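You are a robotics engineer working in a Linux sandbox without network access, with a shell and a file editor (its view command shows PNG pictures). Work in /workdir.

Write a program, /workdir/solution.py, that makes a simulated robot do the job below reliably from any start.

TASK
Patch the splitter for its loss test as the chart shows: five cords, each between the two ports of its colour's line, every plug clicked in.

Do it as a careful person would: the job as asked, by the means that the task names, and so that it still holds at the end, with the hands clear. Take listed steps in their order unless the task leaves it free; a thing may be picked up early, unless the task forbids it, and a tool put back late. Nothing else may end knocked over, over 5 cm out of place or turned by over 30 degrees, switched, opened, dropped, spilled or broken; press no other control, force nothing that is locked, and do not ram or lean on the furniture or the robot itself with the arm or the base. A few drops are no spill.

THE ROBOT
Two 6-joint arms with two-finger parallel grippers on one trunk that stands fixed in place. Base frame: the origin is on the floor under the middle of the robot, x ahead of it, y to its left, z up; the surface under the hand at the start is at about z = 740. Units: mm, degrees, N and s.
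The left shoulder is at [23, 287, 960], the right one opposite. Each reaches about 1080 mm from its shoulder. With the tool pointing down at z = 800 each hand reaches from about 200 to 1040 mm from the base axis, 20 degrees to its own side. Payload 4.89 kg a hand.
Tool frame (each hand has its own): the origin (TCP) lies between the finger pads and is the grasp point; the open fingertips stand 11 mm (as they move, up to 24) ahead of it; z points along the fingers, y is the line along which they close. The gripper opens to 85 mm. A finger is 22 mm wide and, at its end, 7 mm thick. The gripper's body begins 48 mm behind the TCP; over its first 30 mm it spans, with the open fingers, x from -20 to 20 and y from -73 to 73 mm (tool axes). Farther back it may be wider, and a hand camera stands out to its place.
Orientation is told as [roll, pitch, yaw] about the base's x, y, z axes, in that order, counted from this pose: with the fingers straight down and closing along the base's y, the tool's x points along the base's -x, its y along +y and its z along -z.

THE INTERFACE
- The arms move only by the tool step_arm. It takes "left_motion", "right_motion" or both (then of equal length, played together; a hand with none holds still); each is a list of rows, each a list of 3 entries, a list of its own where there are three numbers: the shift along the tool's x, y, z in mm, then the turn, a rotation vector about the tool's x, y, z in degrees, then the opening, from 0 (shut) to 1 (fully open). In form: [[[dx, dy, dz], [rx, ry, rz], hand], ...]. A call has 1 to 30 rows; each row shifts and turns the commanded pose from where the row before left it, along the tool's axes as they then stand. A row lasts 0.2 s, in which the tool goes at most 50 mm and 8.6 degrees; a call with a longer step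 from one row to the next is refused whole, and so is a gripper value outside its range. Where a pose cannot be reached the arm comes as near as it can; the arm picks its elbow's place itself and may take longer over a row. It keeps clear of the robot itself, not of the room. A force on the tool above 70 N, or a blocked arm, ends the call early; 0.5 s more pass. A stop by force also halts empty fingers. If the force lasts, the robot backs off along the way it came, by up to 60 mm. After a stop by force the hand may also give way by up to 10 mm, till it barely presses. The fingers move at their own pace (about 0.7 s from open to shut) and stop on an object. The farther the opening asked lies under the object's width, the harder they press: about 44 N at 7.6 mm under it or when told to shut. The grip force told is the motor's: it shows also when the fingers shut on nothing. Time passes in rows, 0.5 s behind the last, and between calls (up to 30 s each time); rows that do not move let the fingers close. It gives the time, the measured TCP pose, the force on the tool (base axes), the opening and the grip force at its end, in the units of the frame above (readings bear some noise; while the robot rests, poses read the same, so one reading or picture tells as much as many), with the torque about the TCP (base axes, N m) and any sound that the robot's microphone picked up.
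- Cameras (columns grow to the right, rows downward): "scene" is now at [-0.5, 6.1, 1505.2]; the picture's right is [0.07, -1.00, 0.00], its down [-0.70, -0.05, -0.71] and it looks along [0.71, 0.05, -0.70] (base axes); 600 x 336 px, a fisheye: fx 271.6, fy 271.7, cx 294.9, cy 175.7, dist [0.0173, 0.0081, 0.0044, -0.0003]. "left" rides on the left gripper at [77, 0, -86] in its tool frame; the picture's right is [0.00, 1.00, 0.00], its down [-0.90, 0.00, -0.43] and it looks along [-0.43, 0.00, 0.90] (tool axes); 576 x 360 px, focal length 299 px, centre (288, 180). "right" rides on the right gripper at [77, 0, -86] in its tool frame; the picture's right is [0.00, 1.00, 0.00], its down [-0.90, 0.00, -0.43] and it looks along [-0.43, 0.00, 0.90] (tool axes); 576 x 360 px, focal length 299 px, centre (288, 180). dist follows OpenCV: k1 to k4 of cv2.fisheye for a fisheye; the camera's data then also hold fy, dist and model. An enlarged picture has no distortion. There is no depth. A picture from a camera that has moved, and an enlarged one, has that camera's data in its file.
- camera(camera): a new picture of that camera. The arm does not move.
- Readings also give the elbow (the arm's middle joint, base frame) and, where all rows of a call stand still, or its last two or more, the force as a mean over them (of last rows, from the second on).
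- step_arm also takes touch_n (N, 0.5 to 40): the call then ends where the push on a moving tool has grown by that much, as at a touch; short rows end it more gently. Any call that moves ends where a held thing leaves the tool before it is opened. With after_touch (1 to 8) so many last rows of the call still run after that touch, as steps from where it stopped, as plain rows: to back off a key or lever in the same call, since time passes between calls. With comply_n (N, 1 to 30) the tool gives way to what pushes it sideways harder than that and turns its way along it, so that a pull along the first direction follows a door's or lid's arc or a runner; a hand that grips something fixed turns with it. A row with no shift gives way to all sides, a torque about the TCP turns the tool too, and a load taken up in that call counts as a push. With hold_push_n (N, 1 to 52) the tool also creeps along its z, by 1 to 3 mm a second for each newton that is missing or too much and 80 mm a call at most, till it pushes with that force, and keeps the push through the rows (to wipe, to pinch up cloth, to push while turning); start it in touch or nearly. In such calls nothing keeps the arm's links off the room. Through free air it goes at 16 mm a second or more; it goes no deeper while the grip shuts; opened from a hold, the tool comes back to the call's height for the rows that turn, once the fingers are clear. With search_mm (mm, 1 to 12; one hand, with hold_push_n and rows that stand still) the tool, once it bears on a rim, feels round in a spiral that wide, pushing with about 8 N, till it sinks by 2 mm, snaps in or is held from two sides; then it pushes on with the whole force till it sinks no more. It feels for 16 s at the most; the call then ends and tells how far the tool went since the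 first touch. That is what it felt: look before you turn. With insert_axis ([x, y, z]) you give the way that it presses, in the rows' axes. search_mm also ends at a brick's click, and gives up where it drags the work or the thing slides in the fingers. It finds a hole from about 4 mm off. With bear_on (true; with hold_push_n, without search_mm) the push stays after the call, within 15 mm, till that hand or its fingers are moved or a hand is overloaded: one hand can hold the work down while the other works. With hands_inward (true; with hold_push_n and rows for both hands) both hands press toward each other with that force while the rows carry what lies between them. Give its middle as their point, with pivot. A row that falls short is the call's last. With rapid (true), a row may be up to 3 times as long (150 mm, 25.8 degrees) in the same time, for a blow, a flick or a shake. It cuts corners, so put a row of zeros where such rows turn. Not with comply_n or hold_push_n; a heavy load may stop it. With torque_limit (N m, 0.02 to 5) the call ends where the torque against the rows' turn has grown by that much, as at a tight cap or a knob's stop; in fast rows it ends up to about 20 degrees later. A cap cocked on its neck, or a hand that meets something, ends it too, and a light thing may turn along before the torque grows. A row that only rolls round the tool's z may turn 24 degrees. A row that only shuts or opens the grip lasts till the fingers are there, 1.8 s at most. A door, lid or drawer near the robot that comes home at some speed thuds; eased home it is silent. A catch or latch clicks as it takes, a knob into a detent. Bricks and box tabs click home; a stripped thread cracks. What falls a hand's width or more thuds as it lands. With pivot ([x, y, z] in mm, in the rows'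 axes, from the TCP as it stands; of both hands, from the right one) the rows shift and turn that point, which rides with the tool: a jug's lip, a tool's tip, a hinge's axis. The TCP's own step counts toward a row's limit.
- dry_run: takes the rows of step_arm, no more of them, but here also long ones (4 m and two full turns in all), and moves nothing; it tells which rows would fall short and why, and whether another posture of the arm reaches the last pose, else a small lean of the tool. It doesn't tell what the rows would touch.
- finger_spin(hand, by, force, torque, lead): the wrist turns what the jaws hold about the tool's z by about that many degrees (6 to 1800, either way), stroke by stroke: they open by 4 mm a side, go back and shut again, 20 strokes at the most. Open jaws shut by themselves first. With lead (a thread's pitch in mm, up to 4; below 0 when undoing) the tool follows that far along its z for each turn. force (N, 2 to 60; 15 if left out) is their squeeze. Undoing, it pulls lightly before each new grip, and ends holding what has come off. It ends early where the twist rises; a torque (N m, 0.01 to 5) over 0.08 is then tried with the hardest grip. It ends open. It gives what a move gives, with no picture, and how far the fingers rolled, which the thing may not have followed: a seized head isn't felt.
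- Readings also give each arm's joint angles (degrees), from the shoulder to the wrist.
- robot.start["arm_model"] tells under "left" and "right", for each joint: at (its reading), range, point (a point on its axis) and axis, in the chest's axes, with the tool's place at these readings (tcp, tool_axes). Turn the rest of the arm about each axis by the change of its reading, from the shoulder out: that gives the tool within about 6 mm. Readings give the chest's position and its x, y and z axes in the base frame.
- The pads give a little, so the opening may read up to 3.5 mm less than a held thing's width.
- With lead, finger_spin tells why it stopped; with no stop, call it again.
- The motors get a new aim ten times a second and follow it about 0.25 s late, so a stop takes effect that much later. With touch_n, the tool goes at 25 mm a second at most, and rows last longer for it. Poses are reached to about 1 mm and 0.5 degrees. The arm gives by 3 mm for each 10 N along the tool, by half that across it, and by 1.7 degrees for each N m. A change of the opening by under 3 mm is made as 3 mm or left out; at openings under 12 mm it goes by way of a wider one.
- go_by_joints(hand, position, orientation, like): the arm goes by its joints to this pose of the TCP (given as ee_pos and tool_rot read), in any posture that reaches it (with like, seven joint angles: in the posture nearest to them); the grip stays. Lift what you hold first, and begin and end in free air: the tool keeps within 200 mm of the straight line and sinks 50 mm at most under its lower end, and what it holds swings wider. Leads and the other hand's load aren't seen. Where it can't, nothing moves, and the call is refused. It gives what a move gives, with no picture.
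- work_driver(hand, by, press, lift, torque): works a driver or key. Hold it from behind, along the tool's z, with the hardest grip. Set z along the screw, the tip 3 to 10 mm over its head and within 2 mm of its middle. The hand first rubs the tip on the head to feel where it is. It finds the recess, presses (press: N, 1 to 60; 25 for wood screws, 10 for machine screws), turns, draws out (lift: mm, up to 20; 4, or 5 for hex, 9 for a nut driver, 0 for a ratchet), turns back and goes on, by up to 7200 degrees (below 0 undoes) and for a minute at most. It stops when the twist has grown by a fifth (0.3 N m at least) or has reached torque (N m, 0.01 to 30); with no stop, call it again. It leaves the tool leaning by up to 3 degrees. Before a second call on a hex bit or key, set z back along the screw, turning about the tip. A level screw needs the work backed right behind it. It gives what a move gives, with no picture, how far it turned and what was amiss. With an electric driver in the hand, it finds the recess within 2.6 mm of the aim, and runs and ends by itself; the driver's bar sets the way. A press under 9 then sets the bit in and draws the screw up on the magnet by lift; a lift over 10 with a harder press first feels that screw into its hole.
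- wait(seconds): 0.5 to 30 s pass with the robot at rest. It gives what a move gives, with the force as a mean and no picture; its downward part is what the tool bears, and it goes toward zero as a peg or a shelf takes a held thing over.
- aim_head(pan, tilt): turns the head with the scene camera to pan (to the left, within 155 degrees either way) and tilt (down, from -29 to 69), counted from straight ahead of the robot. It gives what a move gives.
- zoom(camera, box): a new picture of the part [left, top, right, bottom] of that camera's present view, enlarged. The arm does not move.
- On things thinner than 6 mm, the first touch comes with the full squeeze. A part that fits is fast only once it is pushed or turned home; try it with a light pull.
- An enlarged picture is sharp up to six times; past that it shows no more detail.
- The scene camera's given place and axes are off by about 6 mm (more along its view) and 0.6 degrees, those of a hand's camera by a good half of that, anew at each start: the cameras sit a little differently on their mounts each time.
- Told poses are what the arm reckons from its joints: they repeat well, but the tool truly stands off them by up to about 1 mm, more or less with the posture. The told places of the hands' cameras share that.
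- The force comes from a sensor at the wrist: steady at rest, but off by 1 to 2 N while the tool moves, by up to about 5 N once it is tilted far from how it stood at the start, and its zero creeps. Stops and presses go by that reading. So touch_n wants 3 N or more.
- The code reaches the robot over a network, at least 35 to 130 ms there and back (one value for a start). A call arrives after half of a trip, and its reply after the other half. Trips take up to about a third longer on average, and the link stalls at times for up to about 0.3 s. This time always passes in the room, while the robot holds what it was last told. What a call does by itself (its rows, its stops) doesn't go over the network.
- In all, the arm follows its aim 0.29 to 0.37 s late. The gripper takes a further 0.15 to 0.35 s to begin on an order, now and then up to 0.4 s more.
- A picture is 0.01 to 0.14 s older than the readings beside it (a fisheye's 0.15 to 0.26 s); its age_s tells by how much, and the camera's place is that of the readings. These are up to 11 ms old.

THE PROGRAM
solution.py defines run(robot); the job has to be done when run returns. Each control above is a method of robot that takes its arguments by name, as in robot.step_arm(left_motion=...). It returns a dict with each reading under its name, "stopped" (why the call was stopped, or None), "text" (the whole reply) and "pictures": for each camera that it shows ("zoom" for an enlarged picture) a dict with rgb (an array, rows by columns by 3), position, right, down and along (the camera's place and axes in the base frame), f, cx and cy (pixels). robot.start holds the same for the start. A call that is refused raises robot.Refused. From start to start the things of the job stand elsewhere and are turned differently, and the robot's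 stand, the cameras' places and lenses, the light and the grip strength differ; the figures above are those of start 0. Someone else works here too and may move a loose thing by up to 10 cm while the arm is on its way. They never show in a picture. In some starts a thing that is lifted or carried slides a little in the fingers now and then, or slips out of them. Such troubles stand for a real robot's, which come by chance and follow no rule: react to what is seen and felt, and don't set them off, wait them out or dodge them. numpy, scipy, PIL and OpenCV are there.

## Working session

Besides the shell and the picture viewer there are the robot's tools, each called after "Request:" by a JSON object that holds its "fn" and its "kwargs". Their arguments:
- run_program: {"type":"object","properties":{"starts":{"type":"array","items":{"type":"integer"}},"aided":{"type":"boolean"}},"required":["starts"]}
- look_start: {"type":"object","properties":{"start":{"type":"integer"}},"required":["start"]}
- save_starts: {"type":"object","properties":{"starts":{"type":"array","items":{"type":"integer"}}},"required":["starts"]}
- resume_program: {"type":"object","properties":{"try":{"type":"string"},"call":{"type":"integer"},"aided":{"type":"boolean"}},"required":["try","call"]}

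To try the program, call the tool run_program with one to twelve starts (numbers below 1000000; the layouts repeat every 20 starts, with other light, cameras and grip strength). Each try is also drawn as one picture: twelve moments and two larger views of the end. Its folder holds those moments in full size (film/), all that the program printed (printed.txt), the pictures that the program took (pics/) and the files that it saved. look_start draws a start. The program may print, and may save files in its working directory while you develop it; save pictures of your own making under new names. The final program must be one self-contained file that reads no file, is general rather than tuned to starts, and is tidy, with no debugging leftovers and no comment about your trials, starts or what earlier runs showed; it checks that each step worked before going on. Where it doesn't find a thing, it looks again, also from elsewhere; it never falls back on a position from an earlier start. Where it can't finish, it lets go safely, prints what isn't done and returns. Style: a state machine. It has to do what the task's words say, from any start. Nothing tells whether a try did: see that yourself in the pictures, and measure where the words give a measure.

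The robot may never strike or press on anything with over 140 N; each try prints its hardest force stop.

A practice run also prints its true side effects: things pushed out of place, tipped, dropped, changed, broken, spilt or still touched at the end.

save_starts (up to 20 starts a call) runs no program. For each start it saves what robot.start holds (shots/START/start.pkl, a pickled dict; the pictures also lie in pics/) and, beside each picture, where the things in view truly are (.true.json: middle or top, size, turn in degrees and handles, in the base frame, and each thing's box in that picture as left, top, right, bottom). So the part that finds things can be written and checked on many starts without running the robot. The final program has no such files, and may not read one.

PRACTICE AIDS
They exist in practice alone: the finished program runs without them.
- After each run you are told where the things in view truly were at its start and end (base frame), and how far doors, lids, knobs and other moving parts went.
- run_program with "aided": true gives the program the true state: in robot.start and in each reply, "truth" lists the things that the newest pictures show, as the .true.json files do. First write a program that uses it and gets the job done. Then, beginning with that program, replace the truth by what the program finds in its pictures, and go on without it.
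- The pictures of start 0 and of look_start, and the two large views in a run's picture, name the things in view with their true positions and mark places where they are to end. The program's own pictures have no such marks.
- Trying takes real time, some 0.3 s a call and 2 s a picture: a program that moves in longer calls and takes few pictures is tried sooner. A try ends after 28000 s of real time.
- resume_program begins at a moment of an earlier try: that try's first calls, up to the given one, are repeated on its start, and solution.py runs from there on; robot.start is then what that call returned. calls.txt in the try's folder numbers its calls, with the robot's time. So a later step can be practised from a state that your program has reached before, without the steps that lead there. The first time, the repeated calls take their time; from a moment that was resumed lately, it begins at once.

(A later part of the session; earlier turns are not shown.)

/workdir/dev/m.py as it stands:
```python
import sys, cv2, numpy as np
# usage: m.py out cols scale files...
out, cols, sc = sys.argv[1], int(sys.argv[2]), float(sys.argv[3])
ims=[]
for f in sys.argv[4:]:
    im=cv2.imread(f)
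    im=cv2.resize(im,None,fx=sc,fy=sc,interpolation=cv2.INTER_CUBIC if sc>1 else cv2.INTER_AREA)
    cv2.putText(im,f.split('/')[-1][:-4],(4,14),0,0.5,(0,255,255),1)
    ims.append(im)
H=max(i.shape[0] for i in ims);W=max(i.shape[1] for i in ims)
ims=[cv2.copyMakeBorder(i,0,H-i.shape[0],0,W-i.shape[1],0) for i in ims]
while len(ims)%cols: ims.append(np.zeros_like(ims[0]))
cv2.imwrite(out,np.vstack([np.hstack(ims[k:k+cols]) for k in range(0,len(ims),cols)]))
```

```bash
cd /workdir && cat src/c_ports.py src/d_plugs.py
```

```text
SQUARE = np.array([[-1, -1], [1, -1], [1, 1], [-1, 1]], np.float32)


def trace_frame(red, corners):
    """Moves rough corners onto the middle line of a port's grey frame."""
    along = np.linspace(-0.7, 0.7, 15)[:, None, None]
    across = np.linspace(0.7, 1.25, 45)[None, :, None]
    for _ in range(3):
        warp = cv2.getPerspectiveTransform(SQUARE, corners.astype(np.float32))
        lines = []
        for start, end in zip(SQUARE, np.roll(SQUARE, -1, 0)):
            grid = along * (end - start) / 2 + across * (end + start) / 2
            pixels = cv2.perspectiveTransform(grid.reshape(-1, 1, 2), warp).reshape(grid.shape)
            pixels = pixels.astype(np.float32)
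            values = cv2.remap(red, pixels[..., 0], pixels[..., 1], cv2.INTER_CUBIC)
            floor = (values.max(1, keepdims=True) + np.median(values, 1, keepdims=True)) / 2
            weight = np.maximum(values - floor, 0.0) + 1e-6
            ridge = (pixels * weight[..., None]).sum(1) / weight.sum(1)[:, None]
            dx, dy, x, y = cv2.fitLine(ridge.astype(np.float32), cv2.DIST_HUBER, 0, 0.01, 0.01).ravel()
            lines.append(np.cross([x, y, 1.0], [x + dx, y + dy, 1.0]))
        meets = np.cross(np.roll(lines, 1, 0), lines)
        if np.abs(meets[:, 2]).min() < 0.2:
            return None
        corners = meets[:, :2] / meets[:, 2:]
    return corners


def frame_corners(centre, yaw):
    left = heading(yaw + 90.0)
    return centre + SQUARE[:, :1] * FRAME_HALF[0] * left + SQUARE[:, 1:] * FRAME_HALF[1] * UP


def find_frames(view, white, yaw):
    """The port frames in a hand's picture, each as (corner pixels, rough place)."""
    blue = blueness(view.rgb, white)
    red = cv2.GaussianBlur(view.rgb[..., 0], (0, 0), 0.6)
    frames = []
    for level in (0.3, 0.2, 0.45, 0.6):
        contours, tree = cv2.findContours((blue > level).astype(np.uint8), cv2.RETR_CCOMP,
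                                          cv2.CHAIN_APPROX_NONE)
        for index, contour in enumerate(contours):
            if tree[0][index][3] < 0 or cv2.contourArea(contour) < 200:
                continue
            points = contour.reshape(-1, 2).astype(float)
            middle = points.mean(0)
            if any(norm(middle - corners.mean(0)) < 8.0 for corners, _ in frames):
                continue
            place = view.on_plane(middle, UP * (BENCH_Z + PORT_HEIGHT))
            model = view.project(frame_corners(place, yaw))
            area = cv2.contourArea(contour) / max(cv2.contourArea(model.astype(np.float32)), 1.0)
            if not 0.7 < area < 1.8:
                continue
            model = middle + (model - model.mean(0)) * math.sqrt(area) * 0.95
            corners = trace_frame(red, model)
            if corners is None:
                continue
            misfit = corners - corners.mean(0) - (model - middle)
            if np.abs(misfit).max() < 0.09 * norm(model[0] - model[2]):
                frames.append((corners, place))
    return frames


def name_frames(frames, ports, slack):
    """Pairs frames with the rough `ports`, which may all be off by up to `slack` mm."""
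    best, best_score = [], -np.inf
    for _, place in frames:
        for port in ports:
            shift = (place - port)[:2]
            if abs(shift[1]) > slack or abs(shift[0]) > 2.0 * slack:
                continue
            pairs = []
            for corners, other in frames:
                gaps = np.linalg.norm(ports[:, :2] + shift - other[:2], axis=1)
                if gaps.min() < 8.0:
                    pairs.append((int(gaps.argmin()), corners))
            score = len(pairs) - abs(shift[1]) / 100.0
            if score > best_score:
                best, best_score = pairs, score
    return best


def ports_of(boxes):
    """The ports' mouths from each box's (x, y, z, yaw) at its first port."""
    return np.array([boxes[box, :3] + along * heading(boxes[box, 3] - 90.0)
                     for box, along in zip(BOX_OF_PORT, PORT_ALONG)])


def adjust_bundle(sightings, rough_boxes):
    """Solves for the boxes and the camera's true seat from (view, slack, [(port, corners)])."""
    def errors(x):
        mount, boxes, nudges = x[:6], x[6:18].reshape(3, 4), x[18:].reshape(-1, 3)
        ports = ports_of(boxes)
        parts = []
        for (view, _, pairs), nudge in zip(sightings, nudges):
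            view.correct(mount)
            for port, corners in pairs:
                model = frame_corners(ports[port] + nudge, boxes[BOX_OF_PORT[port], 3])
                parts.append(((view.project(model) - corners) * view.local(model)[:, 2:] / view.f).ravel())
        return np.concatenate(parts)

    def cost(x):
        misses = errors(x) / 0.1
        slacks = np.array([slack for _, slack, _ in sightings])[:, None]
        return np.concatenate([misses / (1.0 + (misses / 3.0) ** 2) ** 0.25,
                               x[:6] / [3.5, 3.5, 9.0, 0.35, 0.35, 0.35],
                               ((x[6:18].reshape(3, 4) - rough_boxes) / [30.0, 30.0, 10.0, 3.0]).ravel(),
                               (x[18:].reshape(-1, 3) / slacks).ravel()])

    x = least_squares(cost, np.concatenate([np.zeros(6), rough_boxes.ravel(),
                                            np.zeros(3 * len(sightings))]), max_nfev=60).x
    worst = max(np.percentile(np.abs(errors(x)), 90), np.abs(x[18:]).max() / 3.0)
    return x[:6], x[6:18].reshape(3, 4), worst


class Plug:
    """Where a plug is: `place` is the middle of its body's back, `axes` its own axes."""

    def __init__(self, colour, place, axes, score=0.0):
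        self.colour, self.place, self.axes, self.score = colour, np.array(place, float), axes, score

    def at(self, along):
        return self.place + along * self.axes[:, 0]

    @property
    def yaw(self):
        return bearing(self.axes[:, 0])

    @property
    def dip(self):
        """Degrees by which the nose points down."""
        return -math.degrees(math.asin(self.axes[2, 0]))


def ramp(values, middle, width):
    return np.clip(0.5 + (values - middle) / width, 0.0, 1.0)


def colour_masks(view, white, blur=0.7):
    """How surely each pixel has each cord's colour (0 to 1), and whether it is nearly black."""
    tint = np.log((cv2.GaussianBlur(view.rgb, (0, 0), blur) + 6.0) / (white + 6.0)).astype(np.float32)
    red, green, blue = tint[..., 0], tint[..., 1], tint[..., 2]
    rust, gold = red - green, green - blue
    warm = ramp(rust - 0.12 * gold, 0.15, 0.1) * ramp(gold, 0.06, 0.1)
    bright = ramp(red + 0.5 * (red - blue), 0.2, 0.2)
    return {"blue": ramp(blue - red, 0.23, 0.16) * ramp(-gold, 0.04, 0.08),
            "green": ramp(-rust, 0.18, 0.14) * ramp(gold, 0.06, 0.08),
            "yellow": ramp(gold, 0.3, 0.2) * ramp(rust, -0.04, 0.08) * (1.0 - warm) * ramp(red, -1.0, 0.3),
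            "orange": warm * bright,
            "brown": warm * (1.0 - bright),
            "black": ramp(-tint.max(2), 1.35, 0.3)}


def boot_radius(along):
    return np.interp(along, *np.array(BOOT_RADII[::-1]).T)


def find_plugs(view, masks, bench, allowed):
    """Plugs that lie on the bench where `allowed(points)` holds, best first."""
    level = UP * (bench + BODY_HALF[1])
    per_mm = view.f / norm(view.on_plane(np.array(view.rgb.shape[1::-1]) / 2.0, level) - view.position)
    depth = cv2.distanceTransform((masks["blue"] > 0.5).astype(np.uint8), cv2.DIST_L2, 3)
    rows, columns = np.nonzero(depth > 2.3 * per_mm)
    seeds = view.on_plane(np.c_[columns, rows], level)
    seeds = seeds[np.unique((seeds[:, :2] / 1.5).round(), axis=0, return_index=True)[1]]
    seeds = seeds[allowed(seeds)][:3000]
    if not len(seeds):
        return []
    slant = (seeds - view.position) / (view.position[2] - level[2]) * [1.0, 1.0, 0.0]

    def share(mask, axes, along, aside, outward=None, height=0.0):
        points = seeds[:, None] + np.c_[along - BODY_LENGTH / 2, aside] @ axes[:, :2].T
        if outward is not None:
            normals = outward @ axes[:, :2].T
            points = points + np.abs(slant @ normals.T)[..., None] * normals * height
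        return view.sample(mask, points).mean(1)

    body = np.mgrid[2:23:4, -3:4:3].reshape(2, -1)
    boot = np.mgrid[-20:-2:3, -1:2:1].reshape(2, -1)
    sides = np.mgrid[2:23:4, -1:2:2].reshape(2, -1)
    necks = np.mgrid[-20:-5:3, -1:2:2].reshape(2, -1)
    scores = []
    yaws = np.arange(0.0, 360.0, 5.0)
    for yaw in yaws:
        axes = euler(0.0, 0.0, yaw)
        inside = share(masks["blue"], axes, *body)
        beside = share(masks["blue"], axes, sides[0], sides[1] * 6.8,
                       np.c_[0 * sides[1], sides[1]], BODY_HALF[1])
        ahead = share(masks["blue"], axes, np.full(3, BODY_LENGTH + 2.5), np.array([-3.0, 0.0, 3.0]),
                      np.tile([1.0, 0.0], (3, 1)), BODY_HALF[1])
        row = []
        for colour in COLOURS:
            filled = share(masks[colour], axes, boot[0], boot[1] * (boot_radius(boot[0]) - 1.5))
            spilt = share(np.maximum(masks[colour], masks["blue"]), axes, necks[0],
                          necks[1] * (boot_radius(necks[0]) + 2.0), np.c_[0 * necks[1], necks[1]], 1.5)
            row.append(inside * filled - 0.4 * beside - 0.25 * ahead - 0.4 * spilt)
        scores.append(row)
    scores = np.array(scores)
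    best = scores.reshape(-1, len(seeds)).max(0)
    plugs = []
    for seed in np.argsort(-best):
        if best[seed] < 0.4:
            break
        yaw, colour = np.unravel_index(scores[:, :, seed].argmax(), scores.shape[:2])
        axes = euler(0.0, 0.0, yaws[yaw])
        plug = Plug(COLOURS[colour], seeds[seed] - axes[:, 0] * BODY_LENGTH / 2, axes, best[seed])
        if not any(overlaps(plug, other) for other in plugs):
            plugs.append(plug)
    return plugs


def overlaps(plug, other):
    """Whether the middle of one plug's body falls within the other plug."""
    along, aside, _ = (plug.at(BODY_LENGTH / 2) - other.place) @ other.axes
    return -BOOT_LENGTH < along < BODY_LENGTH + 3.0 and abs(aside) < 6.5


def block(back, front, half):
    return np.array([[x, y * half[0], z * half[1]] for x in (back, front) for y in (-1, 1) for z in (-1, 1)])


def rings(radii):
    angles = np.arange(12) * math.pi / 6
    return np.vstack([np.c_[np.full(12, x), r * np.cos(angles), r * np.sin(angles)] for x, r in radii])


BLUE_PARTS = (block(0.0, BODY_LENGTH - NOSE_LENGTH, BODY_HALF),
              block(BODY_LENGTH - NOSE_LENGTH, BODY_LENGTH, NOSE_HALF))
BOOT_PARTS = (rings(BOOT_RADII), rings(((-BOOT_LENGTH, CORD_RADIUS), (-BOOT_LENGTH - 9.0, CORD_RADIUS))))


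def outline_distance(view, parts, plug, pixels):
    """How far pixels lie outside the outline of convex parts of a plug, in mm."""
    distances = []
    for part in parts:
        shown = view.project(plug.place + part @ plug.axes.T)
        hull = shown[cv2.convexHull(shown.astype(np.float32), returnPoints=False).ravel()]
        edges = np.roll(hull, -1, 0) - hull
        normals = np.c_[edges[:, 1], -edges[:, 0]] / (np.linalg.norm(edges, axis=1)[:, None] + 1e-9)
        distances.append((pixels @ normals.T - (hull * normals).sum(1)).max(1))
    return np.min(distances, 0) * view.local(plug.place)[2] / view.f


def fit_plug(shots, guess, slack):
    """Fits a plug's outline to (view, masks) pairs, starting from `guess`.

    `slack` tells how far the plug may be from the guess: mm along the base's axes, then
    degrees about its own. The result's score is the share of the outline that agrees.
    """
    def posed(x):
        return Plug(guess.colour, guess.place + x[:3], guess.axes @ turn(x[3:6]))

    def gather(view, masks, plug, band):
        shown = view.project(plug.place + np.vstack(BLUE_PARTS + BOOT_PARTS[:1]) @ plug.axes.T)
        per_mm = view.f / view.local(plug.place)[2]
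        low = np.clip(shown.min(0) - band * per_mm, 0, view.rgb.shape[1::-1]).astype(int)
        high = np.clip(shown.max(0) + band * per_mm, 0, view.rgb.shape[1::-1]).astype(int)
        step = max(1, round(per_mm * band / 7.0))
        pixels = np.mgrid[low[0]:high[0]:step, low[1]:high[1]:step].reshape(2, -1).T
        near = np.minimum(np.abs(outline_distance(view, BLUE_PARTS, plug, pixels)),
                          np.abs(outline_distance(view, BOOT_PARTS[:1], plug, pixels))) < band
        pixels = pixels[near]
        seen = {name: mask[pixels[:, 1], pixels[:, 0]] for name, mask in masks.items()}
        own = seen[guess.colour]
        if guess.colour in ("orange", "brown"):
            own = seen["orange"] + seen["brown"]
        others = sum(seen[colour] for colour in COLOURS) - own - seen["blue"] * (guess.colour != "blue")
        hidden = np.maximum(others, seen["black"] * (1.0 - seen["blue"]))
        return view, pixels, seen["blue"], own, np.clip(1.0 - hidden, 0.0, 1.0)

    def misfit(x, samples, softness):
        plug = posed(x)
        parts = []
        for view, pixels, blue, own, weight in samples:
            body = ramp(x[6] - outline_distance(view, BLUE_PARTS, plug, pixels), 0.0, softness)
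            boot = ramp(x[6] - outline_distance(view, BOOT_PARTS, plug, pixels), 0.0, softness)
            if guess.colour == "blue":
                parts.append((np.maximum(body, boot) - blue) * weight)
                continue
            if (view.position - plug.place) @ plug.axes[:, 0] < 0.0:
                body = body * (1.0 - boot)
            else:
                boot = boot * (1.0 - body)
            parts += [(body - blue) * weight, (boot - own) * weight]
        return np.concatenate(parts)

    x = np.zeros(7)
    for band, softness in ((5.0, 4.0), (2.5, 1.6), (1.3, 0.6)):
        samples = [gather(view, masks, posed(x), band) for view, masks in shots]
        count = sum(len(sample[1]) for sample in samples)
        if count < 50:
            return posed(x)
        spread = np.append(slack, 0.2)
        x = least_squares(lambda x: np.concatenate([misfit(x, samples, softness) * math.sqrt(2000.0 / count),
                                                    x / spread]),
                          x, x_scale=[1, 1, 1, 5, 3, 2, 0.3], max_nfev=15).x
    plug = posed(x)
    wrong = (np.abs(misfit(x, samples, 0.6)) > 0.6).sum()
    plug.score = 1.0 - 2.0 * wrong / max(sum(sample[4].sum() for sample in samples), 1.0)
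    plug.grow = x[6]
    return plug
```

```bash
cd /workdir && cat src/e_hand.py src/f_job.py; cat dev/hook.py dev/build.sh
```

```text
class Setback(Exception):
    """A step did not work out; the job backs off and looks again."""


class Hand:
    """One arm with its gripper and camera. Poses are a TCP place and (yaw, pitch, roll)."""

    def __init__(self, robot, side):
        self.robot, self.side = robot, side
        self.sign = 1.0 if side == "left" else -1.0
        self.grip = 1.0
        self.mount = np.zeros(6)
        self.white = None
        self.ports = {}                 # port -> (mouth, yaw), as this hand measured it
        self.angles = np.zeros(3)
        self.read(robot.start)
        seat = View(robot.start["pictures"][side])
        self.camera_place = (seat.position - self.place) @ self.axes
        self.camera_axes = self.axes.T @ seat.axes
        self.size, self.f = np.array(seat.rgb.shape[1::-1]), seat.f
        model = robot.start["arm_model"][side]
        base, shoulder, _, elbow, wrist, cuff, flange = np.array(model["point"])
        hinge = np.array(model["axis"][1])
        self.base = base + robot.start["chest position"]
        self.offset = abs((cuff - base) @ hinge)
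        self.span = norm(np.cross(elbow - shoulder, hinge)) + norm(np.cross(wrist - elbow, hinge))
        self.cuff_length = abs((flange - cuff) @ np.array(model["axis"][5]))
        self.tool_length = abs((np.array(model["tcp"]) - cuff) @ np.array(model["axis"][6]))

    def read(self, reply):
        self.reply = reply
        self.place = np.array(reply[self.side + "_ee_pos"], float)
        roll, pitch, yaw = reply[self.side + "_tool_rot"]
        self.angles = np.array([self.angles[0] + wrap(yaw - self.angles[0]), pitch, roll])
        self.axes = tool_axes(*self.angles)
        self.force = np.array(reply[self.side + "_force"], float)
        self.opening = float(reply[self.side + "_opening"])

    def spare_reach(self, place, angles=(0.0, 0.0, 0.0)):
        """By how many mm the arm could stretch farther than this pose needs."""
        fingers = tool_axes(*angles)[:, 2]
        wrist = place - self.tool_length * fingers - self.base
        out = heading(self.azimuth(wrist + self.base))
        cuff = np.cross(fingers, np.cross(out, UP))
        cuff *= np.sign(cuff @ out) * self.cuff_length / norm(cuff)
        return self.span - math.hypot((wrist - cuff) @ out, (wrist - cuff)[2])

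    def azimuth(self, place):
        way = (place - self.base)[:2]
        return bearing(way) + self.sign * math.degrees(math.asin(min(1.0, self.offset / norm(way))))

    def send(self, rows, **options):
        """Plays rows; returns why they were stopped, if they were."""
        for first in range(0, len(rows), 30):
            self.read(self.robot.step_arm(**{self.side + "_motion": rows[first:first + 30]}, **options))
            if self.reply["stopped"]:
                break
        return self.reply["stopped"]

    def rows_through(self, poses, stride, swing=7.0):
        place, angles, rows = self.place, self.angles, []
        for goal, goal_angles in poses:
            goal_angles = angles if goal_angles is None else np.array(goal_angles, float)
            count = max(1, math.ceil(norm(goal - place) / stride), math.ceil(norm(goal_angles - angles) / swing))
            for step in range(count):
                axes = tool_axes(*(angles + (goal_angles - angles) * step / count))
                after = tool_axes(*(angles + (goal_angles - angles) * (step + 1) / count))
                rows.append([((goal - place) / count @ axes).tolist(),
                             Rotation.from_matrix(axes.T @ after).as_rotvec(degrees=True).tolist(), self.grip])
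            place, angles = goal, goal_angles
        return rows

    def follow(self, poses, stride=45.0):
        """Goes through (place, angles) poses in free air."""
        stopped = self.send(self.rows_through(poses, stride))
        if stopped or norm(self.place - poses[-1][0]) > 8.0:
            raise Setback(f"the {self.side} hand did not get to {poses[-1][0].round()}: {stopped}")

    def go(self, place, angles=None, stride=45.0):
        self.follow([(np.array(place, float), angles)], stride)

    def settle(self, place, angles):
        """Goes to a pose nearby and takes out what is left of the error."""
        for _ in range(3):
            if norm(self.place - place) < 0.5 and np.abs(self.angles - angles).max() < 0.8:
                break
            self.go(place, angles, 8.0)

    def shift(self, way, stride, **options):
        """Shifts the commanded pose, also while in touch with something."""
        return self.send(self.rows_through([(self.place + way, None)], stride), **options)

    def set_opening(self, width):
        self.grip = min(width / FULL_OPENING, 1.0)
        self.shift(np.zeros(3), 1.0)

    def look(self, target=None, times=1.0):
        """A picture, enlarged round the point `target` if there is one."""
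        if target is None:
            return View(self.robot.camera(camera=self.side)["pictures"][self.side], self.mount)
        axes = self.axes @ self.camera_axes
        local = (target - self.place - self.axes @ self.camera_place) @ axes - self.mount[:3]
        half = self.size / 2.0 / times
        middle = np.clip(local[:2] / local[2] * self.f + self.size / 2.0, half, self.size - half)
        box = [int(round(edge)) for edge in np.concatenate([middle - half, middle + half])]
        return View(self.robot.zoom(camera=self.side, box=box)["pictures"]["zoom"], self.mount)

    def facing(self, target, distance, angles):
        """The TCP place from which the camera looks straight at `target`."""
        axes = tool_axes(*angles)
        return target - axes @ (self.camera_place + distance * self.camera_axes[:, 2])

    def in_tool(self, plug):
        return Plug(plug.colour, (plug.place - self.place) @ self.axes, self.axes.T @ plug.axes, plug.score)

    def in_room(self, held):
        return Plug(held.colour, self.place + self.axes @ held.place, self.axes @ held.axes, held.score)


class Job:
    """The state machine. Each state is a method that returns the next state."""

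    def __init__(self, robot):
        self.robot = robot
        self.hands = [Hand(robot, "left"), Hand(robot, "right")]
        self.head = View(robot.start["pictures"]["scene"])
        self.head_mount = np.zeros(6)
        self.bench = BENCH_Z
        self.depth = None               # from the ports to the bench's front edge
        self.ports = None
        self.yaw = 0.0                  # the way into the ports
        self.chart = None
        self.done = set()
        self.loose = []
        self.hand = self.plug = self.port = self.held = None
        self.setbacks = 0
        self.troubles = []

    def run(self):
        state = self.survey
        while state is not None:
            try:
                state = state()
            except (Setback, self.robot.Refused) as trouble:
                print("setback:", trouble)
                self.setbacks += 1
                state = self.recover if self.setbacks < 6 else None

    # ---- where things are

    def ahead(self, points):
        """How far points lie in front of the row of ports."""
        return (self.ports.mean(0) - points) @ heading(self.yaw)

    def aside(self, points):
        """How far points lie to the left of the middle of the row of ports."""
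        return (points - self.ports.mean(0)) @ heading(self.yaw + 90.0)

    def spot(self, ahead, aside, height=0.0):
        middle = self.ports.mean(0) * [1.0, 1.0, 0.0] + UP * (self.bench + height)
        return (middle - np.multiply.outer(ahead, heading(self.yaw))
                + np.multiply.outer(aside, heading(self.yaw + 90.0)))

    def bench_colour(self, view, fallback=None):
        grid = self.spot(*np.mgrid[5:280:4, -330:330:4])
        colours = view.sample(view.rgb, grid, -1e4).reshape(-1, 3)
        colours = colours[colours.min(1) >= 0.0]
        if len(colours) < 40:
            return pale_colour(view.rgb) if fallback is None else fallback
        light = colours.sum(1)
        return np.median(colours[light >= np.percentile(light, 55)], 0)

    def head_look(self, target, times):
        """An enlarged head picture round a point."""
        local = self.head.local(target)
        off_axis = math.atan2(norm(local[:2]), local[2])
        middle = self.head.centre + self.head.f * off_axis * local[:2] / (norm(local[:2]) + 1e-9)
        size = np.array(self.head.rgb.shape[1::-1])
        half = min(size[0] / 2.0 / times, size[1] / 2.0)
        middle = np.clip(middle, half, size - half)
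        box = [int(round(edge)) for edge in np.concatenate([middle - half, middle + half])]
        return View(self.robot.zoom(camera="scene", box=box)["pictures"]["zoom"], self.head_mount)

    def aim_head(self, pan, tilt):
        self.robot.aim_head(pan=pan, tilt=tilt)
        self.head = View(self.robot.camera(camera="scene")["pictures"]["scene"])

    def park(self, hand):
        """Takes a hand up and to its own side, out of the head's view of the bench."""
        rest = np.array([520.0, 480.0 * hand.sign, self.bench + 260.0])
        if norm(hand.place - rest) > 10.0:
            clear = np.array([*hand.place[:2], max(hand.place[2], self.bench + BOX_HEIGHT + 35.0)])
            hand.follow([(clear, None), (rest, (0.0, 0.0, 0.0))])

    # ---- states

    def survey(self):
        """Finds the row of ports and reads the chart, with the head."""
        for hand in self.hands:
            self.park(hand)
        for pan, tilt, times in ((0, 42, 2.5), (0, 46, 3.0), (10, 44, 2.5), (-10, 44, 2.5), (0, 38, 2.0)):
            self.aim_head(pan, tilt)
            if self.ports is None:
                self.ports = find_port_row(self.head_look(self.head.on_plane(self.head.centre, UP * self.bench), times))
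            if self.ports is None:
                continue
            self.yaw = bearing(self.ports[1] - self.ports[-1]) - 90.0
            for aside, zoom in ((0.0, 4.0), (130.0, 4.5), (-130.0, 4.5), (0.0, 2.8)):
                self.chart = self.chart or read_chart(self.head_look(self.spot(-250.0, aside, 170.0), zoom))
            if self.chart:
                print("chart:", {colour: [PORT_NAMES[p] for p in pair] for colour, pair in self.chart.items()})
                return self.measure_ports
        raise Setback("the ports or the chart are not to be seen")

    def measure_ports(self):
        """Each hand measures the ports within its reach, and with them its camera's seat."""
        rough = self.ports.copy()
        for hand, boxes in zip(self.hands, ((0, 1), (2, 1))):
            if not hand.ports:
                self.measure_with(hand, boxes, rough)
        self.ports = np.array([np.mean([hand.ports[port][0] for hand in self.hands if port in hand.ports], 0)
                               for port in range(len(PORT_NAMES))])
        self.yaw = bearing(self.ports[1] - self.ports[-1]) - 90.0
        head = View({"rgb": np.zeros((1, 1, 3)), "f": 1000.0, "cx": 0, "cy": 0, "position": self.head.position,
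                     **dict(zip(("right", "down", "along"), self.head.axes.T))})
        tops = 10.0 * UP
        seen = head.project(rough + tops)

        def cost(mount):
            head.correct(mount)
            shown = head.project(self.ports + tops - 2.5 * UP + 4.0 * heading(self.yaw))
            return np.concatenate([(shown - seen).ravel(), mount / [6.0, 6.0, 18.0, 0.6, 0.6, 0.6]])

        self.head_mount = least_squares(cost, np.zeros(6)).x
        print('head', self.head_mount.round(2))
        return self.look

    def measure_with(self, hand, boxes, rough):
        ports, slack = rough.copy(), 30.0
        sightings = []
        hand.grip = 1.0

        def sight(target, place, angles, times, posture_slack):
            if hand.spare_reach(place, angles) < 8.0:
                return []
            hand.go(place, angles)
            view = hand.look(target, times)
            hand.white = self.bench_colour(view) if hand.white is None else hand.white
            pairs = name_frames(find_frames(view, hand.white, self.yaw), ports, slack)
            pairs = [(port, corners) for port, corners in pairs if BOX_OF_PORT[port] in boxes]
            print(hand.side, np.round(angles), [PORT_NAMES[p] for p, _ in pairs])
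            if pairs:
                sightings.append((view, posture_slack, pairs))
            return pairs

        def solve():
            firsts = [BOX_OF_PORT.index(box) for box in range(3)]
            return adjust_bundle(sightings, np.c_[ports[firsts], np.full(3, self.yaw)])

        for box in boxes:
            members = [port for port, its_box in enumerate(BOX_OF_PORT) if its_box == box]
            for distance, pitch, times in ((225.0, -28.0, 1.8), (200.0, -40.0, 1.4), (240.0, -15.0, 1.8)):
                middle, angles = (ports[members[0]] + ports[members[-1]]) / 2.0, (self.yaw, pitch, 0.0)
                pairs = sight(middle, hand.facing(middle, distance, angles), angles, times, 0.3)
                if {port for port, _ in pairs} >= set(members):
                    break
                if pairs:
                    sightings.pop()
            else:
                raise Setback(f"the {hand.side} hand does not see all ports of a box")
            ports += ports_of(solve()[1])[members].mean(0) - ports[members].mean(0)
        slack = 14.0
        for swing in (30.0, -30.0):
            middle, angles = ports[3 - int(hand.sign)], (self.yaw + swing, -25.0, 0.0)
            sight(middle, hand.facing(middle, 205.0, angles), angles, 2.2, 0.3)
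        ports = ports_of(solve()[1])
        level = (self.yaw, 0.0, 0.0)
        groups = [group for group in ((0,), (1, 2), (3, 4, 5), (6, 7), (8, 9)) if BOX_OF_PORT[group[0]] in boxes]
        for group in groups[::-int(hand.sign)]:
            middle = ports[list(group)].mean(0)
            place = middle - 52.0 * heading(self.yaw) + 27.0 * UP
            if not sightings[-1][1] < 0.2 and hand.spare_reach(place, level) >= 8.0:
                hand.go(place + 50.0 * UP - 10.0 * heading(self.yaw), level)
            sight(middle, place, level, 2.7, 0.12)
        hand.mount, found, worst = solve()
        print(hand.side, 'mount', hand.mount.round(2), found.round(1).tolist(), round(worst, 2))
        self.park(hand)
        if worst > 0.5:
            raise Setback(f"the {hand.side} hand's views of the ports disagree")
        hand.ports = {port: (mouth, found[BOX_OF_PORT[port], 3])
                      for port, mouth in enumerate(ports_of(found)) if BOX_OF_PORT[port] in boxes}

    def on_bench(self, points):
        return (self.ahead(points) > -5.0) & (self.ahead(points) < self.depth - 3.0)

    def seated(self, port):
        """The pose of a plug that is home in a port."""
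        colour = next(colour for colour, pair in self.chart.items() if port in pair)
        return Plug(colour, self.ports[port] - (BODY_LENGTH - NOSE_LENGTH) * heading(self.yaw), euler(0, 0, self.yaw))

    def find_loose(self, view, masks):
        def allowed(points):
            raised = view.on_plane(view.project(points), self.ports.mean(0))
            clear = self.on_bench(points)
            for port, mouth in enumerate(self.ports):
                out = (mouth - raised) @ heading(self.yaw)
                beside = np.abs((mouth - raised) @ heading(self.yaw + 90.0))
                clear &= ~((out < 12.0) & (beside < 16.0))
                if port in self.done:
                    clear &= ~((out < 40.0) & (beside < 7.0))
            return clear & (self.ahead(points) > 0.0)

        return find_plugs(view, masks, self.bench, allowed)

    def look(self):
        """With both hands parked, finds the loose plugs."""
        for hand in self.hands:
            self.park(hand)
        self.shots = []
        found = []
        for aside in (200.0, -160.0):
            view = self.head_look(self.spot(130.0, aside), 4.2)
            white = self.bench_colour(view)
            masks = colour_masks(view, white, 0.5)
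            if self.depth is None:
                light = view.sample(view.rgb[..., 1], self.spot(*np.mgrid[100:420, -60:150:3]), np.nan)
                self.depth = 100.0 + np.argmax(np.nanmedian(light, 1) < 0.65 * white[1])
                print('depth', self.depth)
            self.shots.append((view, masks))
            found += self.find_loose(view, masks)
        self.loose = []
        for plug in sorted(found, key=lambda plug: -plug.score):
            wanted = sum(port not in self.done for port in self.chart[plug.colour])
            if (sum(other.colour == plug.colour for other in self.loose) < wanted
                    and not any(overlaps(plug, other) for other in self.loose)):
                self.loose.append(plug)
        print('loose', [(p.colour, p.place[:2].round().tolist(), round(p.yaw), round(p.score, 2)) for p in self.loose])
        return self.choose if len(self.done) < len(PORT_NAMES) else None

    def crowding(self, plug):
        """How much of other cords lies where the fingers would come down (0 to 1)."""
        along, aside = np.mgrid[-13:17, -18:19]
        points = plug.place + along[..., None] * plug.axes[:, 0] + aside[..., None] * plug.axes[:, 1]
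        view, masks = min(self.shots, key=lambda shot: abs(shot[0].project(plug.place)[0] - 300))
        own = outline_distance(view, BLUE_PARTS + BOOT_PARTS, plug, view.project(points).reshape(-1, 2)) < 2.5
        return float(view.sample(sum(masks[colour] for colour in COLOURS), points).ravel()[~own].mean())

    def choose(self):
        options = []
        for plug in self.loose:
            free = [port for port in self.chart[plug.colour] if port not in self.done]
            mate = next((other for other in self.loose if other.colour == plug.colour and other is not plug), None)
            if mate is not None:
                on_left = (plug.place - mate.place) @ (plug.axes[:, 1] + mate.axes[:, 1]) > 0.0
                free = free[:1] if on_left else free[1:]
            crowd = self.crowding(plug)
            for port in free:
                cost = norm(plug.place - self.ports[port]) + 4000.0 * crowd
                if mate is not None:
                    if (mate.place - plug.place) @ heading(self.yaw + 90) * (self.aside(self.ports[port]) - self.aside(mate.place)) > 0 and abs(self.aside(self.ports[port]) - self.aside(mate.place)) > 0:
                        cost += 300
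                cost += 200.0 * sum(norm(plug.place - place) < 20.0 for place in self.troubles)
                for hand in self.hands:
                    reach = hand.spare_reach(plug.place * [1, 1, 0] + UP * (self.bench + CARRY_HEIGHT))
                    if reach < 10.0:
                        continue
                    fits = port in hand.ports and hand.spare_reach(self.ports[port] - 14.0 * heading(self.yaw) + 40.0 * UP) > 10.0
                    options.append((cost + (0 if fits else 400.0) - 0.1 * reach, plug, port if fits else None, hand, crowd))
        if not options:
            raise Setback("no loose plug to take")
        _, self.plug, self.port, self.hand, crowd = min(options, key=lambda option: option[0])
        print('>>>', self.plug.colour, None if self.port is None else PORT_NAMES[self.port], self.hand.side, 'crowd', round(crowd, 3))
        return self.inspect

    def hand_shot(self, target, times):
        view = self.hand.look(target, times)
        return view, colour_masks(view, self.bench_colour(view, self.hand.white))

    def inspect(self):
        """Looks at the chosen plug from two places and fits its pose."""
        hand, plug = self.hand, self.plug
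        self.troubles.append(plug.place)
        hand.grip = STRADDLE / FULL_OPENING
        azimuth = hand.azimuth(plug.place)
        angles = (azimuth + np.clip(wrap(plug.yaw - azimuth), -170.0, 170.0), 0.0, 0.0)
        over = plug.place * [1.0, 1.0, 0.0] + UP * (self.bench + LOOK_HEIGHT)
        hand.go(max((over + side * 80.0 * heading(plug.yaw + 90.0) for side in (1, -1)), key=hand.spare_reach), angles)
        high = self.hand_shot(plug.place, 2.5)
        near = [other for other in self.find_loose(*high) if other.colour == plug.colour and norm(other.place - plug.place) < 30.0]
        if not near:
            raise Setback(f"the {plug.colour} plug is not where it was")
        plug = min(near, key=lambda other: norm(other.place - plug.place))
        angles = (angles[0] + wrap(plug.yaw - angles[0]), 0.0, 0.0)
        hand.go(plug.at(GRIP_ALONG) * [1.0, 1.0, 0.0] + UP * (self.bench + CARRY_HEIGHT), angles)
        low = self.hand_shot(plug.place, 2.7)
        fits = [fit_plug([high, low], Plug(plug.colour, plug.place, plug.axes @ turn([roll, 0, 0])), (5, 5, 5, 20, 15, 10))
                for roll in (0.0, 90.0)]
        self.plug = max(fits, key=lambda fit: fit.score)
        for f in fits:
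            print('fit', f.place.round(1), 'yaw', round(f.yaw, 1), 'dip', round(f.dip, 1), 'roll', round(math.degrees(math.atan2(f.axes[2, 1], f.axes[2, 2]))), round(f.score, 3), round(f.grow, 2))
        return self.grasp

    def grasp(self):
        hand, plug = self.hand, self.plug
        angles = np.array([hand.angles[0] + wrap(plug.yaw - hand.angles[0]), 0.0, 0.0])
        place = plug.at(GRIP_ALONG) * [1.0, 1.0, 0.0] + UP * (self.bench + TIP_AHEAD + 13.0)
        hand.go(place, angles, 20.0)
        hand.settle(place, angles)
        hand.shift(-17.0 * UP, 2.0, touch_n=4.0)
        print('touch', round(hand.place[2] - TIP_AHEAD - self.bench, 1), hand.force)
        hand.shift((1.0 + 0.3 * max(hand.force[2], 0.0)) * UP, 2.0)
        hand.set_opening(0.0)
        print('closed', hand.opening, round(hand.place[2] - TIP_AHEAD - self.bench, 1))
        self.held = hand.in_tool(plug)
        self.held.place[1] = 0.0
        self.held.axes = euler(0.0, 0.0, 180.0) @ np.diag([1.0, -1.0, -1.0]) @ euler(0.0, plug.dip, 0.0)
        if not 8.4 < hand.opening < 10.2:
            self.hand.look(hand.in_room(self.held).place, 3.0)
            raise Setback(f"the fingers closed to {hand.opening} mm")
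        self.see_held()
        return self.carry

    def see_held(self):
        hand = self.hand
        guess = hand.in_room(self.held)
        shot = self.hand_shot(guess.at(2.0), 3.0)
        fit = hand.in_tool(fit_plug([shot], guess, (3, 3, 3, 0.5, 6, 1)))
        print('held', self.held.place.round(1), fit.place.round(1), 'dip', round(math.degrees(math.asin(self.held.axes[2, 0])), 1), round(math.degrees(math.asin(fit.axes[2, 0])), 1), round(fit.score, 3), hand.opening)
        return fit

    def carry(self):
        hand = self.hand
        height = UP * (self.bench + CARRY_HEIGHT)
        flat = np.array([1.0, 1.0, 0.0])
        start = hand.place * flat + height
        if self.port is None:
            goal = self.spot(190.0, self.aside(np.array([hand.place[0], 0.0, 0.0]))) * flat + height
            angles = (self.yaw, 0.0, 0.0)
        else:
            mouth, yaw = hand.ports[self.port]
            goal = (mouth - 40.0 * heading(yaw)) * flat + height
            angles = (yaw, 0.0, 0.0)
        poses = [(start, None)]
        if norm(goal - start) > 230.0:
            lane = max(self.ahead(start), 130.0)
            poses += [(self.spot(lane, self.aside(start) * 0.8 + self.aside(goal) * 0.2, CARRY_HEIGHT), None),
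                      (self.spot(lane, self.aside(start) * 0.1 + self.aside(goal) * 0.9, CARRY_HEIGHT), angles)]
        hand.follow(poses + [(goal, angles)], 20.0)
        return self.insert if self.port is not None else self.set_down

    def set_down(self):
        hand = self.hand
        hand.shift(-(CARRY_HEIGHT - TIP_AHEAD - 10.0) * UP, 15.0)
        hand.shift(-14.0 * UP, 2.0, touch_n=4.0)
        hand.shift(1.5 * UP, 2.0)
        hand.set_opening(STRADDLE)
        return self.look

    def insert(self):
        hand = self.hand
        mouth, yaw = hand.ports[self.port]
        way = heading(yaw)
        fit = self.see_held()
        nose = self.held.at(BODY_LENGTH)
        nose[1] = fit.at(BODY_LENGTH)[1]
        angles = np.array([yaw, 0.0, 0.0])
        place = mouth - 4.0 * way - tool_axes(*angles) @ nose
        hand.go(place - 5.0 * way, angles, 10.0)
        hand.go(place, angles, 3.0)
        hand.settle(place, angles)
        zero = hand.force

        def depth():
            return (hand.place + hand.axes @ nose - mouth) @ way

        for k in range(3):
            hand.shift(22.0 * way if k == 0 else 8.0 * way, 1.5, touch_n=14.0 if k == 0 else 10.0)
            snap = 'snap' in hand.reply['text']
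            print('push', (hand.place + hand.axes @ nose - mouth).round(1), (hand.force - zero).round(1), snap)
            if snap or depth() < 1.0:
                break
        hand.shift(way * 0.3 * ((hand.force - zero) @ way), 2.0)
        print('eased', (hand.place + hand.axes @ nose - mouth).round(1), (hand.force - zero).round(1))
        if not snap:
            hand.shift(-14.0 * way, 3.0)
            hand.shift(way * 25, 1.5, touch_n=3.0)
            hand.shift(np.zeros(3), 1.0, hold_push_n=25.0, search_mm=4.0, insert_axis=(way @ hand.axes).tolist())
            print('search', (hand.place + hand.axes @ nose - mouth).round(1), hand.reply['text'][-300:])
            if 'snap' not in hand.reply['text']:
                raise Setback('no snap')
        hand.set_opening(STRADDLE)
        hand.shift(-4.0 * way + 15.0 * UP, 10.0)
        self.done.add(self.port)
        self.troubles = []
        return self.look

    def recover(self):
        if self.hand is not None:
            self.hand.set_opening(STRADDLE)
        return self.look if self.chart and all(hand.ports for hand in self.hands) else self.survey


def run(robot):
    Job(robot).run()


import pickle as _pk
_orig_inspect = Job.inspect
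def _inspect(self):
    try:
        return _orig_inspect(self)
    finally:
        o = _last.get('o')
        tr = [t for t in o.get('truth', []) if t['name'] == self.plug.colour + ' cord plug']
        if tr:
            t = min(tr, key=lambda t: norm(np.array(t['centre']) - self.plug.place))
            print('  truth', t['centre'], wrap(t['yaw'] + 90), t['tilt'], t['size'], t['foot_top_z'])
_inspect.__name__ = 'inspect'
Job.inspect = _inspect
_last = {}
class _Spy:
    def __init__(s, r): s._r = r; s.start = r.start; s.Refused = r.Refused; s.n = 0
    def __getattr__(s, k):
        def call(**kw):
            o = getattr(s._r, k)(**kw); s.n += 1; _last['o'] = o; _last['n'] = s.n
            return o
        return call
_orig_look = Job.look
def _look(self):
    print('--- call', _last.get('n'))
    _pk.dump(dict(ports=self.ports, yaw=self.yaw, chart=self.chart, done=self.done, head_mount=self.head_mount, depth=self.depth,
                  hands=[(h.mount, h.white, h.ports) for h in self.hands]), open(f"state_{_last['n']:04d}.pkl", 'wb'))
    return _orig_look(self)
Job.look = _look
def run(robot):
    Job(_Spy(robot)).run()
#!/bin/bash
cd /workdir; cat src/[a-f]_*.py $1 > solution.py; python3 -m py_compile solution.py && wc -l solution.py
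```

```bash
cd /workdir && cat runs/009_start0/printed.txt | cut -c1-420; ls runs/009_start0 runs/009_start0/film; ls runs/009_start0/pics | grep -v json | tr '\n' ' '
```

```text
chart: {'yellow': ['LASER', 'IN'], 'blue': ['1', 'A'], 'orange': ['2', 'B'], 'green': ['3', 'C'], 'brown': ['4', 'D']}
left [  1. -28.   0.] ['LASER']
left [  1. -28.   0.] ['IN', '1', '2', '3', '4']
left [ 31. -25.   0.] ['IN', '1', '2', '3']
left [-29. -25.   0.] ['4', '3', '1', 'IN', '2']
left [1. 0. 0.] ['2', '4', '3']
left [1. 0. 0.] ['IN', '1']
left [1. 0. 0.] ['LASER']
left mount [ 0.97  1.25 10.32  0.21 -0.37  0.12] [[845.8, 148.9, 787.8, -0.1], [845.3, 20.7, 788.6, -0.1], [840.8, -230.5, 793.0, 0.6]] 0.09
right [  1. -28.   0.] ['A', 'B', 'C', 'D']
right [  1. -28.   0.] ['IN', '1', '2', '4', '3']
right [ 31. -25.   0.] ['1', '2', '3', '4']
right [-29. -25.   0.] ['4', '3', '2', '1']
right [1. 0. 0.] ['IN', '1']
right [1. 0. 0.] ['2', '3', '4']
right [1. 0. 0.] ['A', 'B', 'C']
right [1. 0. 0.] ['B', 'C', 'D']
right mount [-1.36 -1.03 -8.    0.03 -0.08  0.1 ] [[851.0, 153.3, 783.5, 0.6], [847.8, 21.8, 786.7, -0.0], [847.7, -232.0, 786.7, -0.0]] 0.1
head [-1.47 -0.65  0.98  0.12  0.5   0.47]
--- call 40
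depth 317.0
loose [('blue', [717.0, -162.0], 15, np.float32(1.0)), ('blue', [705.0, -111.0], 15, np.float32(1.0)), ('brown', [785.0, -46.0], 20, np.float32(1.0)), ('brown', [801.0, -97.0], 20, np.float32(1.0)), ('orange', [777.0, 120.0], -15, np.float32(1.0)), ('green', [805.0, -203.0], 5, np.float32(0.99)), ('orange', [793.0, 170.0], -15, np.float32(0.98)), ('green', [796.0, -151.0], 10, np.float32(0.98)), ('yellow', [737.0, 26
>>> green 3 right crowd 0.0
fit [ 793.6 -149.8  742.9] yaw 9.4 dip -1.1 roll 2 0.969 0.16
fit [ 793.5 -149.9  743. ] yaw 9.2 dip -1.1 roll 79 0.938 0.16
  truth [793.0, -150.0, 744.0] 9.0 90 [9.0, 8.0, 49.0] [740.0, 748.0]
touch 0.0 [ 1.4 -0.1  0.4]
closed 9.1 0.9
held [ 0.3  0.  22.5] [ 3.8 -0.2 19.3] dip -1.1 1.1 0.631 9.1
held [ 0.3  0.  22.5] [ 3.9  0.4 12.6] dip -1.1 -50.5 0.621 9.1
push [4.1 0.3 0.5] [-2.2  0.2  2.4] False
push [4.2 0.3 0.5] [-2.  -0.5  2. ] False
push [4.4 0.3 0.5] [-1.  -0.3  0.9] False
eased [4.4 0.3 0.5] [-1.1 -0.6  1.5]
search [ 8.8  0.2 -1.9] rst touch: [10.8, 0.3, 1.0]
chest position: [-0.1, -0.0, 959.9]
chest axes: [[1.0, 0.0, 0.0001], [0.0, 1.0, 0.0], [-0.0001, 0.0, 1.0]]
head pan, tilt: [0.1, 42.1]
heard: snap
stopped in row 1 (right hand): it sank and bears again, or is held from two sides; the commanded pose is now the measured one
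--- call 70
loose [('blue', [717.0, -162.0], 15, np.float32(1.0)), ('brown', [785.0, -46.0], 20, np.float32(1.0)), ('orange', [777.0, 120.0], -15, np.float32(1.0)), ('orange', [792.0, 170.0], -15, np.float32(1.0)), ('green', [809.0, -202.0], -10, np.float32(0.98)), ('yellow', [746.0, 79.0], -10, np.float32(0.94)), ('yellow', [737.0, 26.0], -10, np.float32(0.92)), ('blue', [703.0, -112.0], 15, np.float32(0.9))]
>>> green C right crowd 0.0
fit [ 804.2 -200.1  742.9] yaw -12.0 dip -1.7 roll -4 0.963 0.17
fit [ 804.2 -200.1  742.7] yaw -12.2 dip -1.4 roll 76 0.944 0.19
  truth [804.0, -201.0, 744.0] -12.0 90 [9.0, 8.0, 49.0] [740.0, 748.0]
touch 2.1 [0.5 0.2 0.6]
closed 9.1 3.5
held [ 2.1  0.  25.1] [ 7.9 -0.1 24.3] dip -1.7 -21.8 0.75 9.1
held [ 2.1  0.  25.1] [ 8.3  0.2 14.5] dip -1.7 -58.5 0.86 9.1
push [8.2 0.1 0.2] [ 0.1 -0.1  2.2] True
eased [8.2 0.1 0.2] [-0.1  0.2  3. ]
--- call 96
loose [('brown', [785.0, -46.0], 20, np.float32(1.0)), ('blue', [703.0, -112.0], 15, np.float32(1.0)), ('blue', [721.0, -162.0], 15, np.float32(1.0)), ('brown', [800.0, -97.0], 20, np.float32(1.0)), ('orange', [777.0, 120.0], -15, np.float32(0.99)), ('orange', [792.0, 170.0], -15, np.float32(0.99)), ('yellow', [737.0, 26.0], -10, np.float32(0.93)), ('yellow', [745.0, 79.0], -10, np.float32(0.92))]
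>>> yellow IN left crowd 0.0
fit [730.4  26.7 743.8] yaw -9.8 dip -1.1 roll 1 0.957 0.27
fit [730.4  26.7 743.8] yaw -9.7 dip -0.8 roll 100 0.938 0.34
  truth [732.0, 28.0, 744.0] -10.0 90 [9.0, 8.0, 49.0] [740.0, 748.0]
touch 0.5 [-0.2  0.5  1.2]
closed 9.1 1.5
held [ 1.4  0.  22.2] [ 4.5 -1.5 18.6] dip -1.1 2.1 0.69 9.1
held [ 1.4  0.  22.2] [ 5.9 -0.9 10.9] dip -1.1 -48.3 0.845 9.1
push [ 8.7 -0.1 -0.6] [-0.8  0.3 -0.6] True
eased [ 8.6 -0.1 -0.6] [ 0.4  0.2 -2.9]
--- call 119
loose [('blue', [705.0, -111.0], 15, np.float32(1.0)), ('blue', [720.0, -162.0], 15, np.float32(1.0)), ('brown', [783.0, -47.0], 20, np.float32(1.0)), ('orange', [777.0, 120.0], -15, np.float32(1.0)), ('brown', [802.0, -96.0], 20, np.float32(0.99)), ('orange', [793.0, 170.0], -20, np.float32(0.99)), ('yellow', [746.0, 79.0], -10, np.float32(0.94))]
>>> yellow LASER left crowd 0.001
fit [738.7  78.4 745.5] yaw -9.8 dip -0.4 roll 1 0.96 0.22
fit [738.6  78.4 745.6] yaw -9.6 dip -0.4 roll 102 0.929 0.25
  truth [741.0, 79.0, 744.0] -10.0 90 [9.0, 8.0, 49.0] [740.0, 748.0]
touch 0.5 [-1.   0.9  1.7]
closed 9.1 1.4
held [ 0.3  0.  20.4] [ 4.5 -1.4 16.3] dip -0.4 3.8 0.703 9.1
held [ 0.3  0.  20.4] [ 5.1 -0.6 10.1] dip -0.4 -49.2 0.831 9.1
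push [-1.4  0.3 -1.3] [ 0.2 -0.4  0.1] False
eased [-1.4  0.2 -1.1] [-2.8  0.1  0.5]
search [ 8.  -0.1  0.4] rst touch: [12.0, -0.2, 3.3]
chest position: [-0.1, -0.0, 959.9]
chest axes: [[1.0, 0.0, 0.0001], [0.0, 1.0, 0.0], [-0.0001, 0.0, 1.0]]
head pan, tilt: [0.1, 42.1]
heard: snap
stopped in row 1 (left hand): it sank and bears again, or is held from two sides; the commanded pose is now the measured one
--- call 145
loose [('blue', [705.0, -111.0], 15, np.float32(1.0)), ('blue', [721.0, -162.0], 15, np.float32(1.0)), ('brown', [783.0, -47.0], 20, np.float32(1.0)), ('orange', [792.0, 170.0], -15, np.float32(1.0)), ('brown', [802.0, -96.0], 20, np.float32(1.0)), ('orange', [777.0, 120.0], -15, np.float32(0.99))]
>>> blue A right crowd 0.023
fit [ 717.2 -160.4  741.9] yaw 16.9 dip -1.1 roll 3 0.978 0.13
fit [ 716.8 -160.6  742.1] yaw 16.4 dip -2.0 roll 79 0.945 0.14
  truth [716.0, -161.0, 744.0] 17.0 90 [9.0, 8.0, 49.0] [740.0, 748.0]
touch 2.6 [0.2 0.6 1.9]
closed 9.7 3.5
held [ 1.6  0.  26.1] [ 7.4  0.3 20.6] dip -1.1 -1.6 0.967 9.7
held [ 1.6  0.  26.1] [-2.1  0.4 15.7] dip -1.1 0.5 0.911 9.7
push [ 9.3  0.6 -1.1] [-0.6  0.2 -1.1] True
eased [ 9.3  0.6 -1.1] [-0.2  0.7 -2.8]
--- call 171
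loose [('brown', [785.0, -46.0], 20, np.float32(1.0)), ('blue', [704.0, -110.0], 15, np.float32(1.0)), ('brown', [802.0, -97.0], 20, np.float32(1.0)), ('orange', [777.0, 120.0], -15, np.float32(1.0)), ('orange', [792.0, 170.0], -15, np.float32(0.98))]
>>> blue 1 right crowd 0.029
fit [ 702.2 -110.3  742.8] yaw 15.1 dip -0.6 roll 4 0.97 0.09
fit [ 702.  -110.5  742.9] yaw 14.7 dip -1.1 roll 80 0.933 0.13
  truth [702.0, -111.0, 744.0] 15.0 90 [9.0, 8.0, 49.0] [740.0, 748.0]
touch 0.0 [-0.2  0.3  1.1]
closed 9.1 1.1
held [ 1.7  0.  22.8] [ 5.8 -0.4 16.1] dip -0.6 9.2 0.955 9.1
held [ 1.7  0.  22.8] [-1.5  0.6 11.3] dip -0.6 2.2 0.924 9.1
push [2.8 1.  0.4] [ 0.3  0.1 -0.7] False
push [2.9 0.9 0.4] [-0.7  0.  -0.1] False
push [2.9 0.9 0.3] [-0.7 -0.3 -0.4] False
eased [2.9 0.9 0.3] [-1.  -0.4 -0.5]
search [ 3.2  0.9 -1. ]  since the first touch: [6.0, 0.2, 2.1]
chest position: [-0.1, -0.0, 959.9]
chest axes: [[1.0, 0.0, 0.0001], [0.0, 1.0, 0.0], [-0.0001, 0.0, 1.0]]
head pan, tilt: [0.1, 42.1]
stopped in row 1 (right hand): it sank and bears again, or is held from two sides; the commanded pose is now the measured one
setback: no snap
--- call 198
loose [('orange', [792.0, 170.0], -15, np.float32(1.0)), ('brown', [802.0, -96.0], 20, np.float32(1.0)), ('orange', [777.0, 120.0], -15, np.float32(0.99)), ('blue', [808.0, -39.0], -165, np.float32(0.88))]
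>>> blue 1 right crowd 0.0
  truth [827.0, -26.0, 790.0] 0.0 85 [9.0, 8.0, 49.0] [784.0, 797.0]
setback: the right hand did not get to [807. -10. 826.]: None
--- call 207
setback: the right hand did not get to [ 520. -480. 1000.]: None
--- call 209
setback: the right hand did not get to [ 520. -480. 1000.]: None
--- call 211
setback: the right hand did not get to [ 520. -480. 1000.]: None
--- call 213
setback: the right hand did not get to [ 520. -480. 1000.]: None
runs/009_start0:
calls.txt
film
film.png
pics
printed.txt
solution.py
state_0040.pkl
state_0070.pkl
state_0096.pkl
state_0119.pkl
state_0145.pkl
state_0171.pkl
state_0198.pkl
state_0207.pkl
state_0209.pkl
state_0211.pkl
state_0213.pkl

runs/009_start0/film:
00_0s.png
01_11s.png
02_32s.png
03_53s.png
04_69s.png
05_95s.png
06_114s.png
07_147s.png
08_175s.png
09_208s.png
10_261s.png
11_304s.png
000_left.png 000_right.png 000_scene.png 005_scene.png 006_zoom.png 007_zoom.png 009_zoom.png 012_zoom.png 014_zoom.png 017_zoom.png 020_zoom.png 022_zoom.png 025_zoom.png 029_zoom.png 031_zoom.png 034_zoom.png 037_zoom.png 040_zoom.png 042_zoom.png 045_zoom.png 047_zoom.png 049_zoom.png 050_zoom.png 053_zoom.png 055_zoom.png 065_zoom.png 067_zoom.png 088_zoom.png 089_zoom.png 091_zoom.png 094_zoom.png 103_zoom.png 106_zoom.png 118_zoom.png 119_zoom.png 122_zoom.png 124_zoom.png 133_zoom.png 136_zoom.png 145_zoom.png 146_zoom.png 149_zoom.png 151_zoom.png 160_zoom.png 162_zoom.png 175_zoom.png 176_zoom.png 178_zoom.png 181_zoom.png 189_zoom.png 192_zoom.png 204_zoom.png 205_zoom.png 207_zoom.png 209_zoom.png 217_zoom.png 219_zoom.png 234_zoom.png 235_zoom.png 237_zoom.png 
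```

```bash
cd /workdir && P=runs/009_start0/pics; python3 dev/m.py v/a.png 3 0.9 $P/055_zoom.png $P/065_zoom.png $P/067_zoom.png $P/124_zoom.png $P/133_zoom.png $P/136_zoom.png $P/209_zoom.png $P/217_zoom.png $P/219_zoom.png
```

```text
(no output)
```

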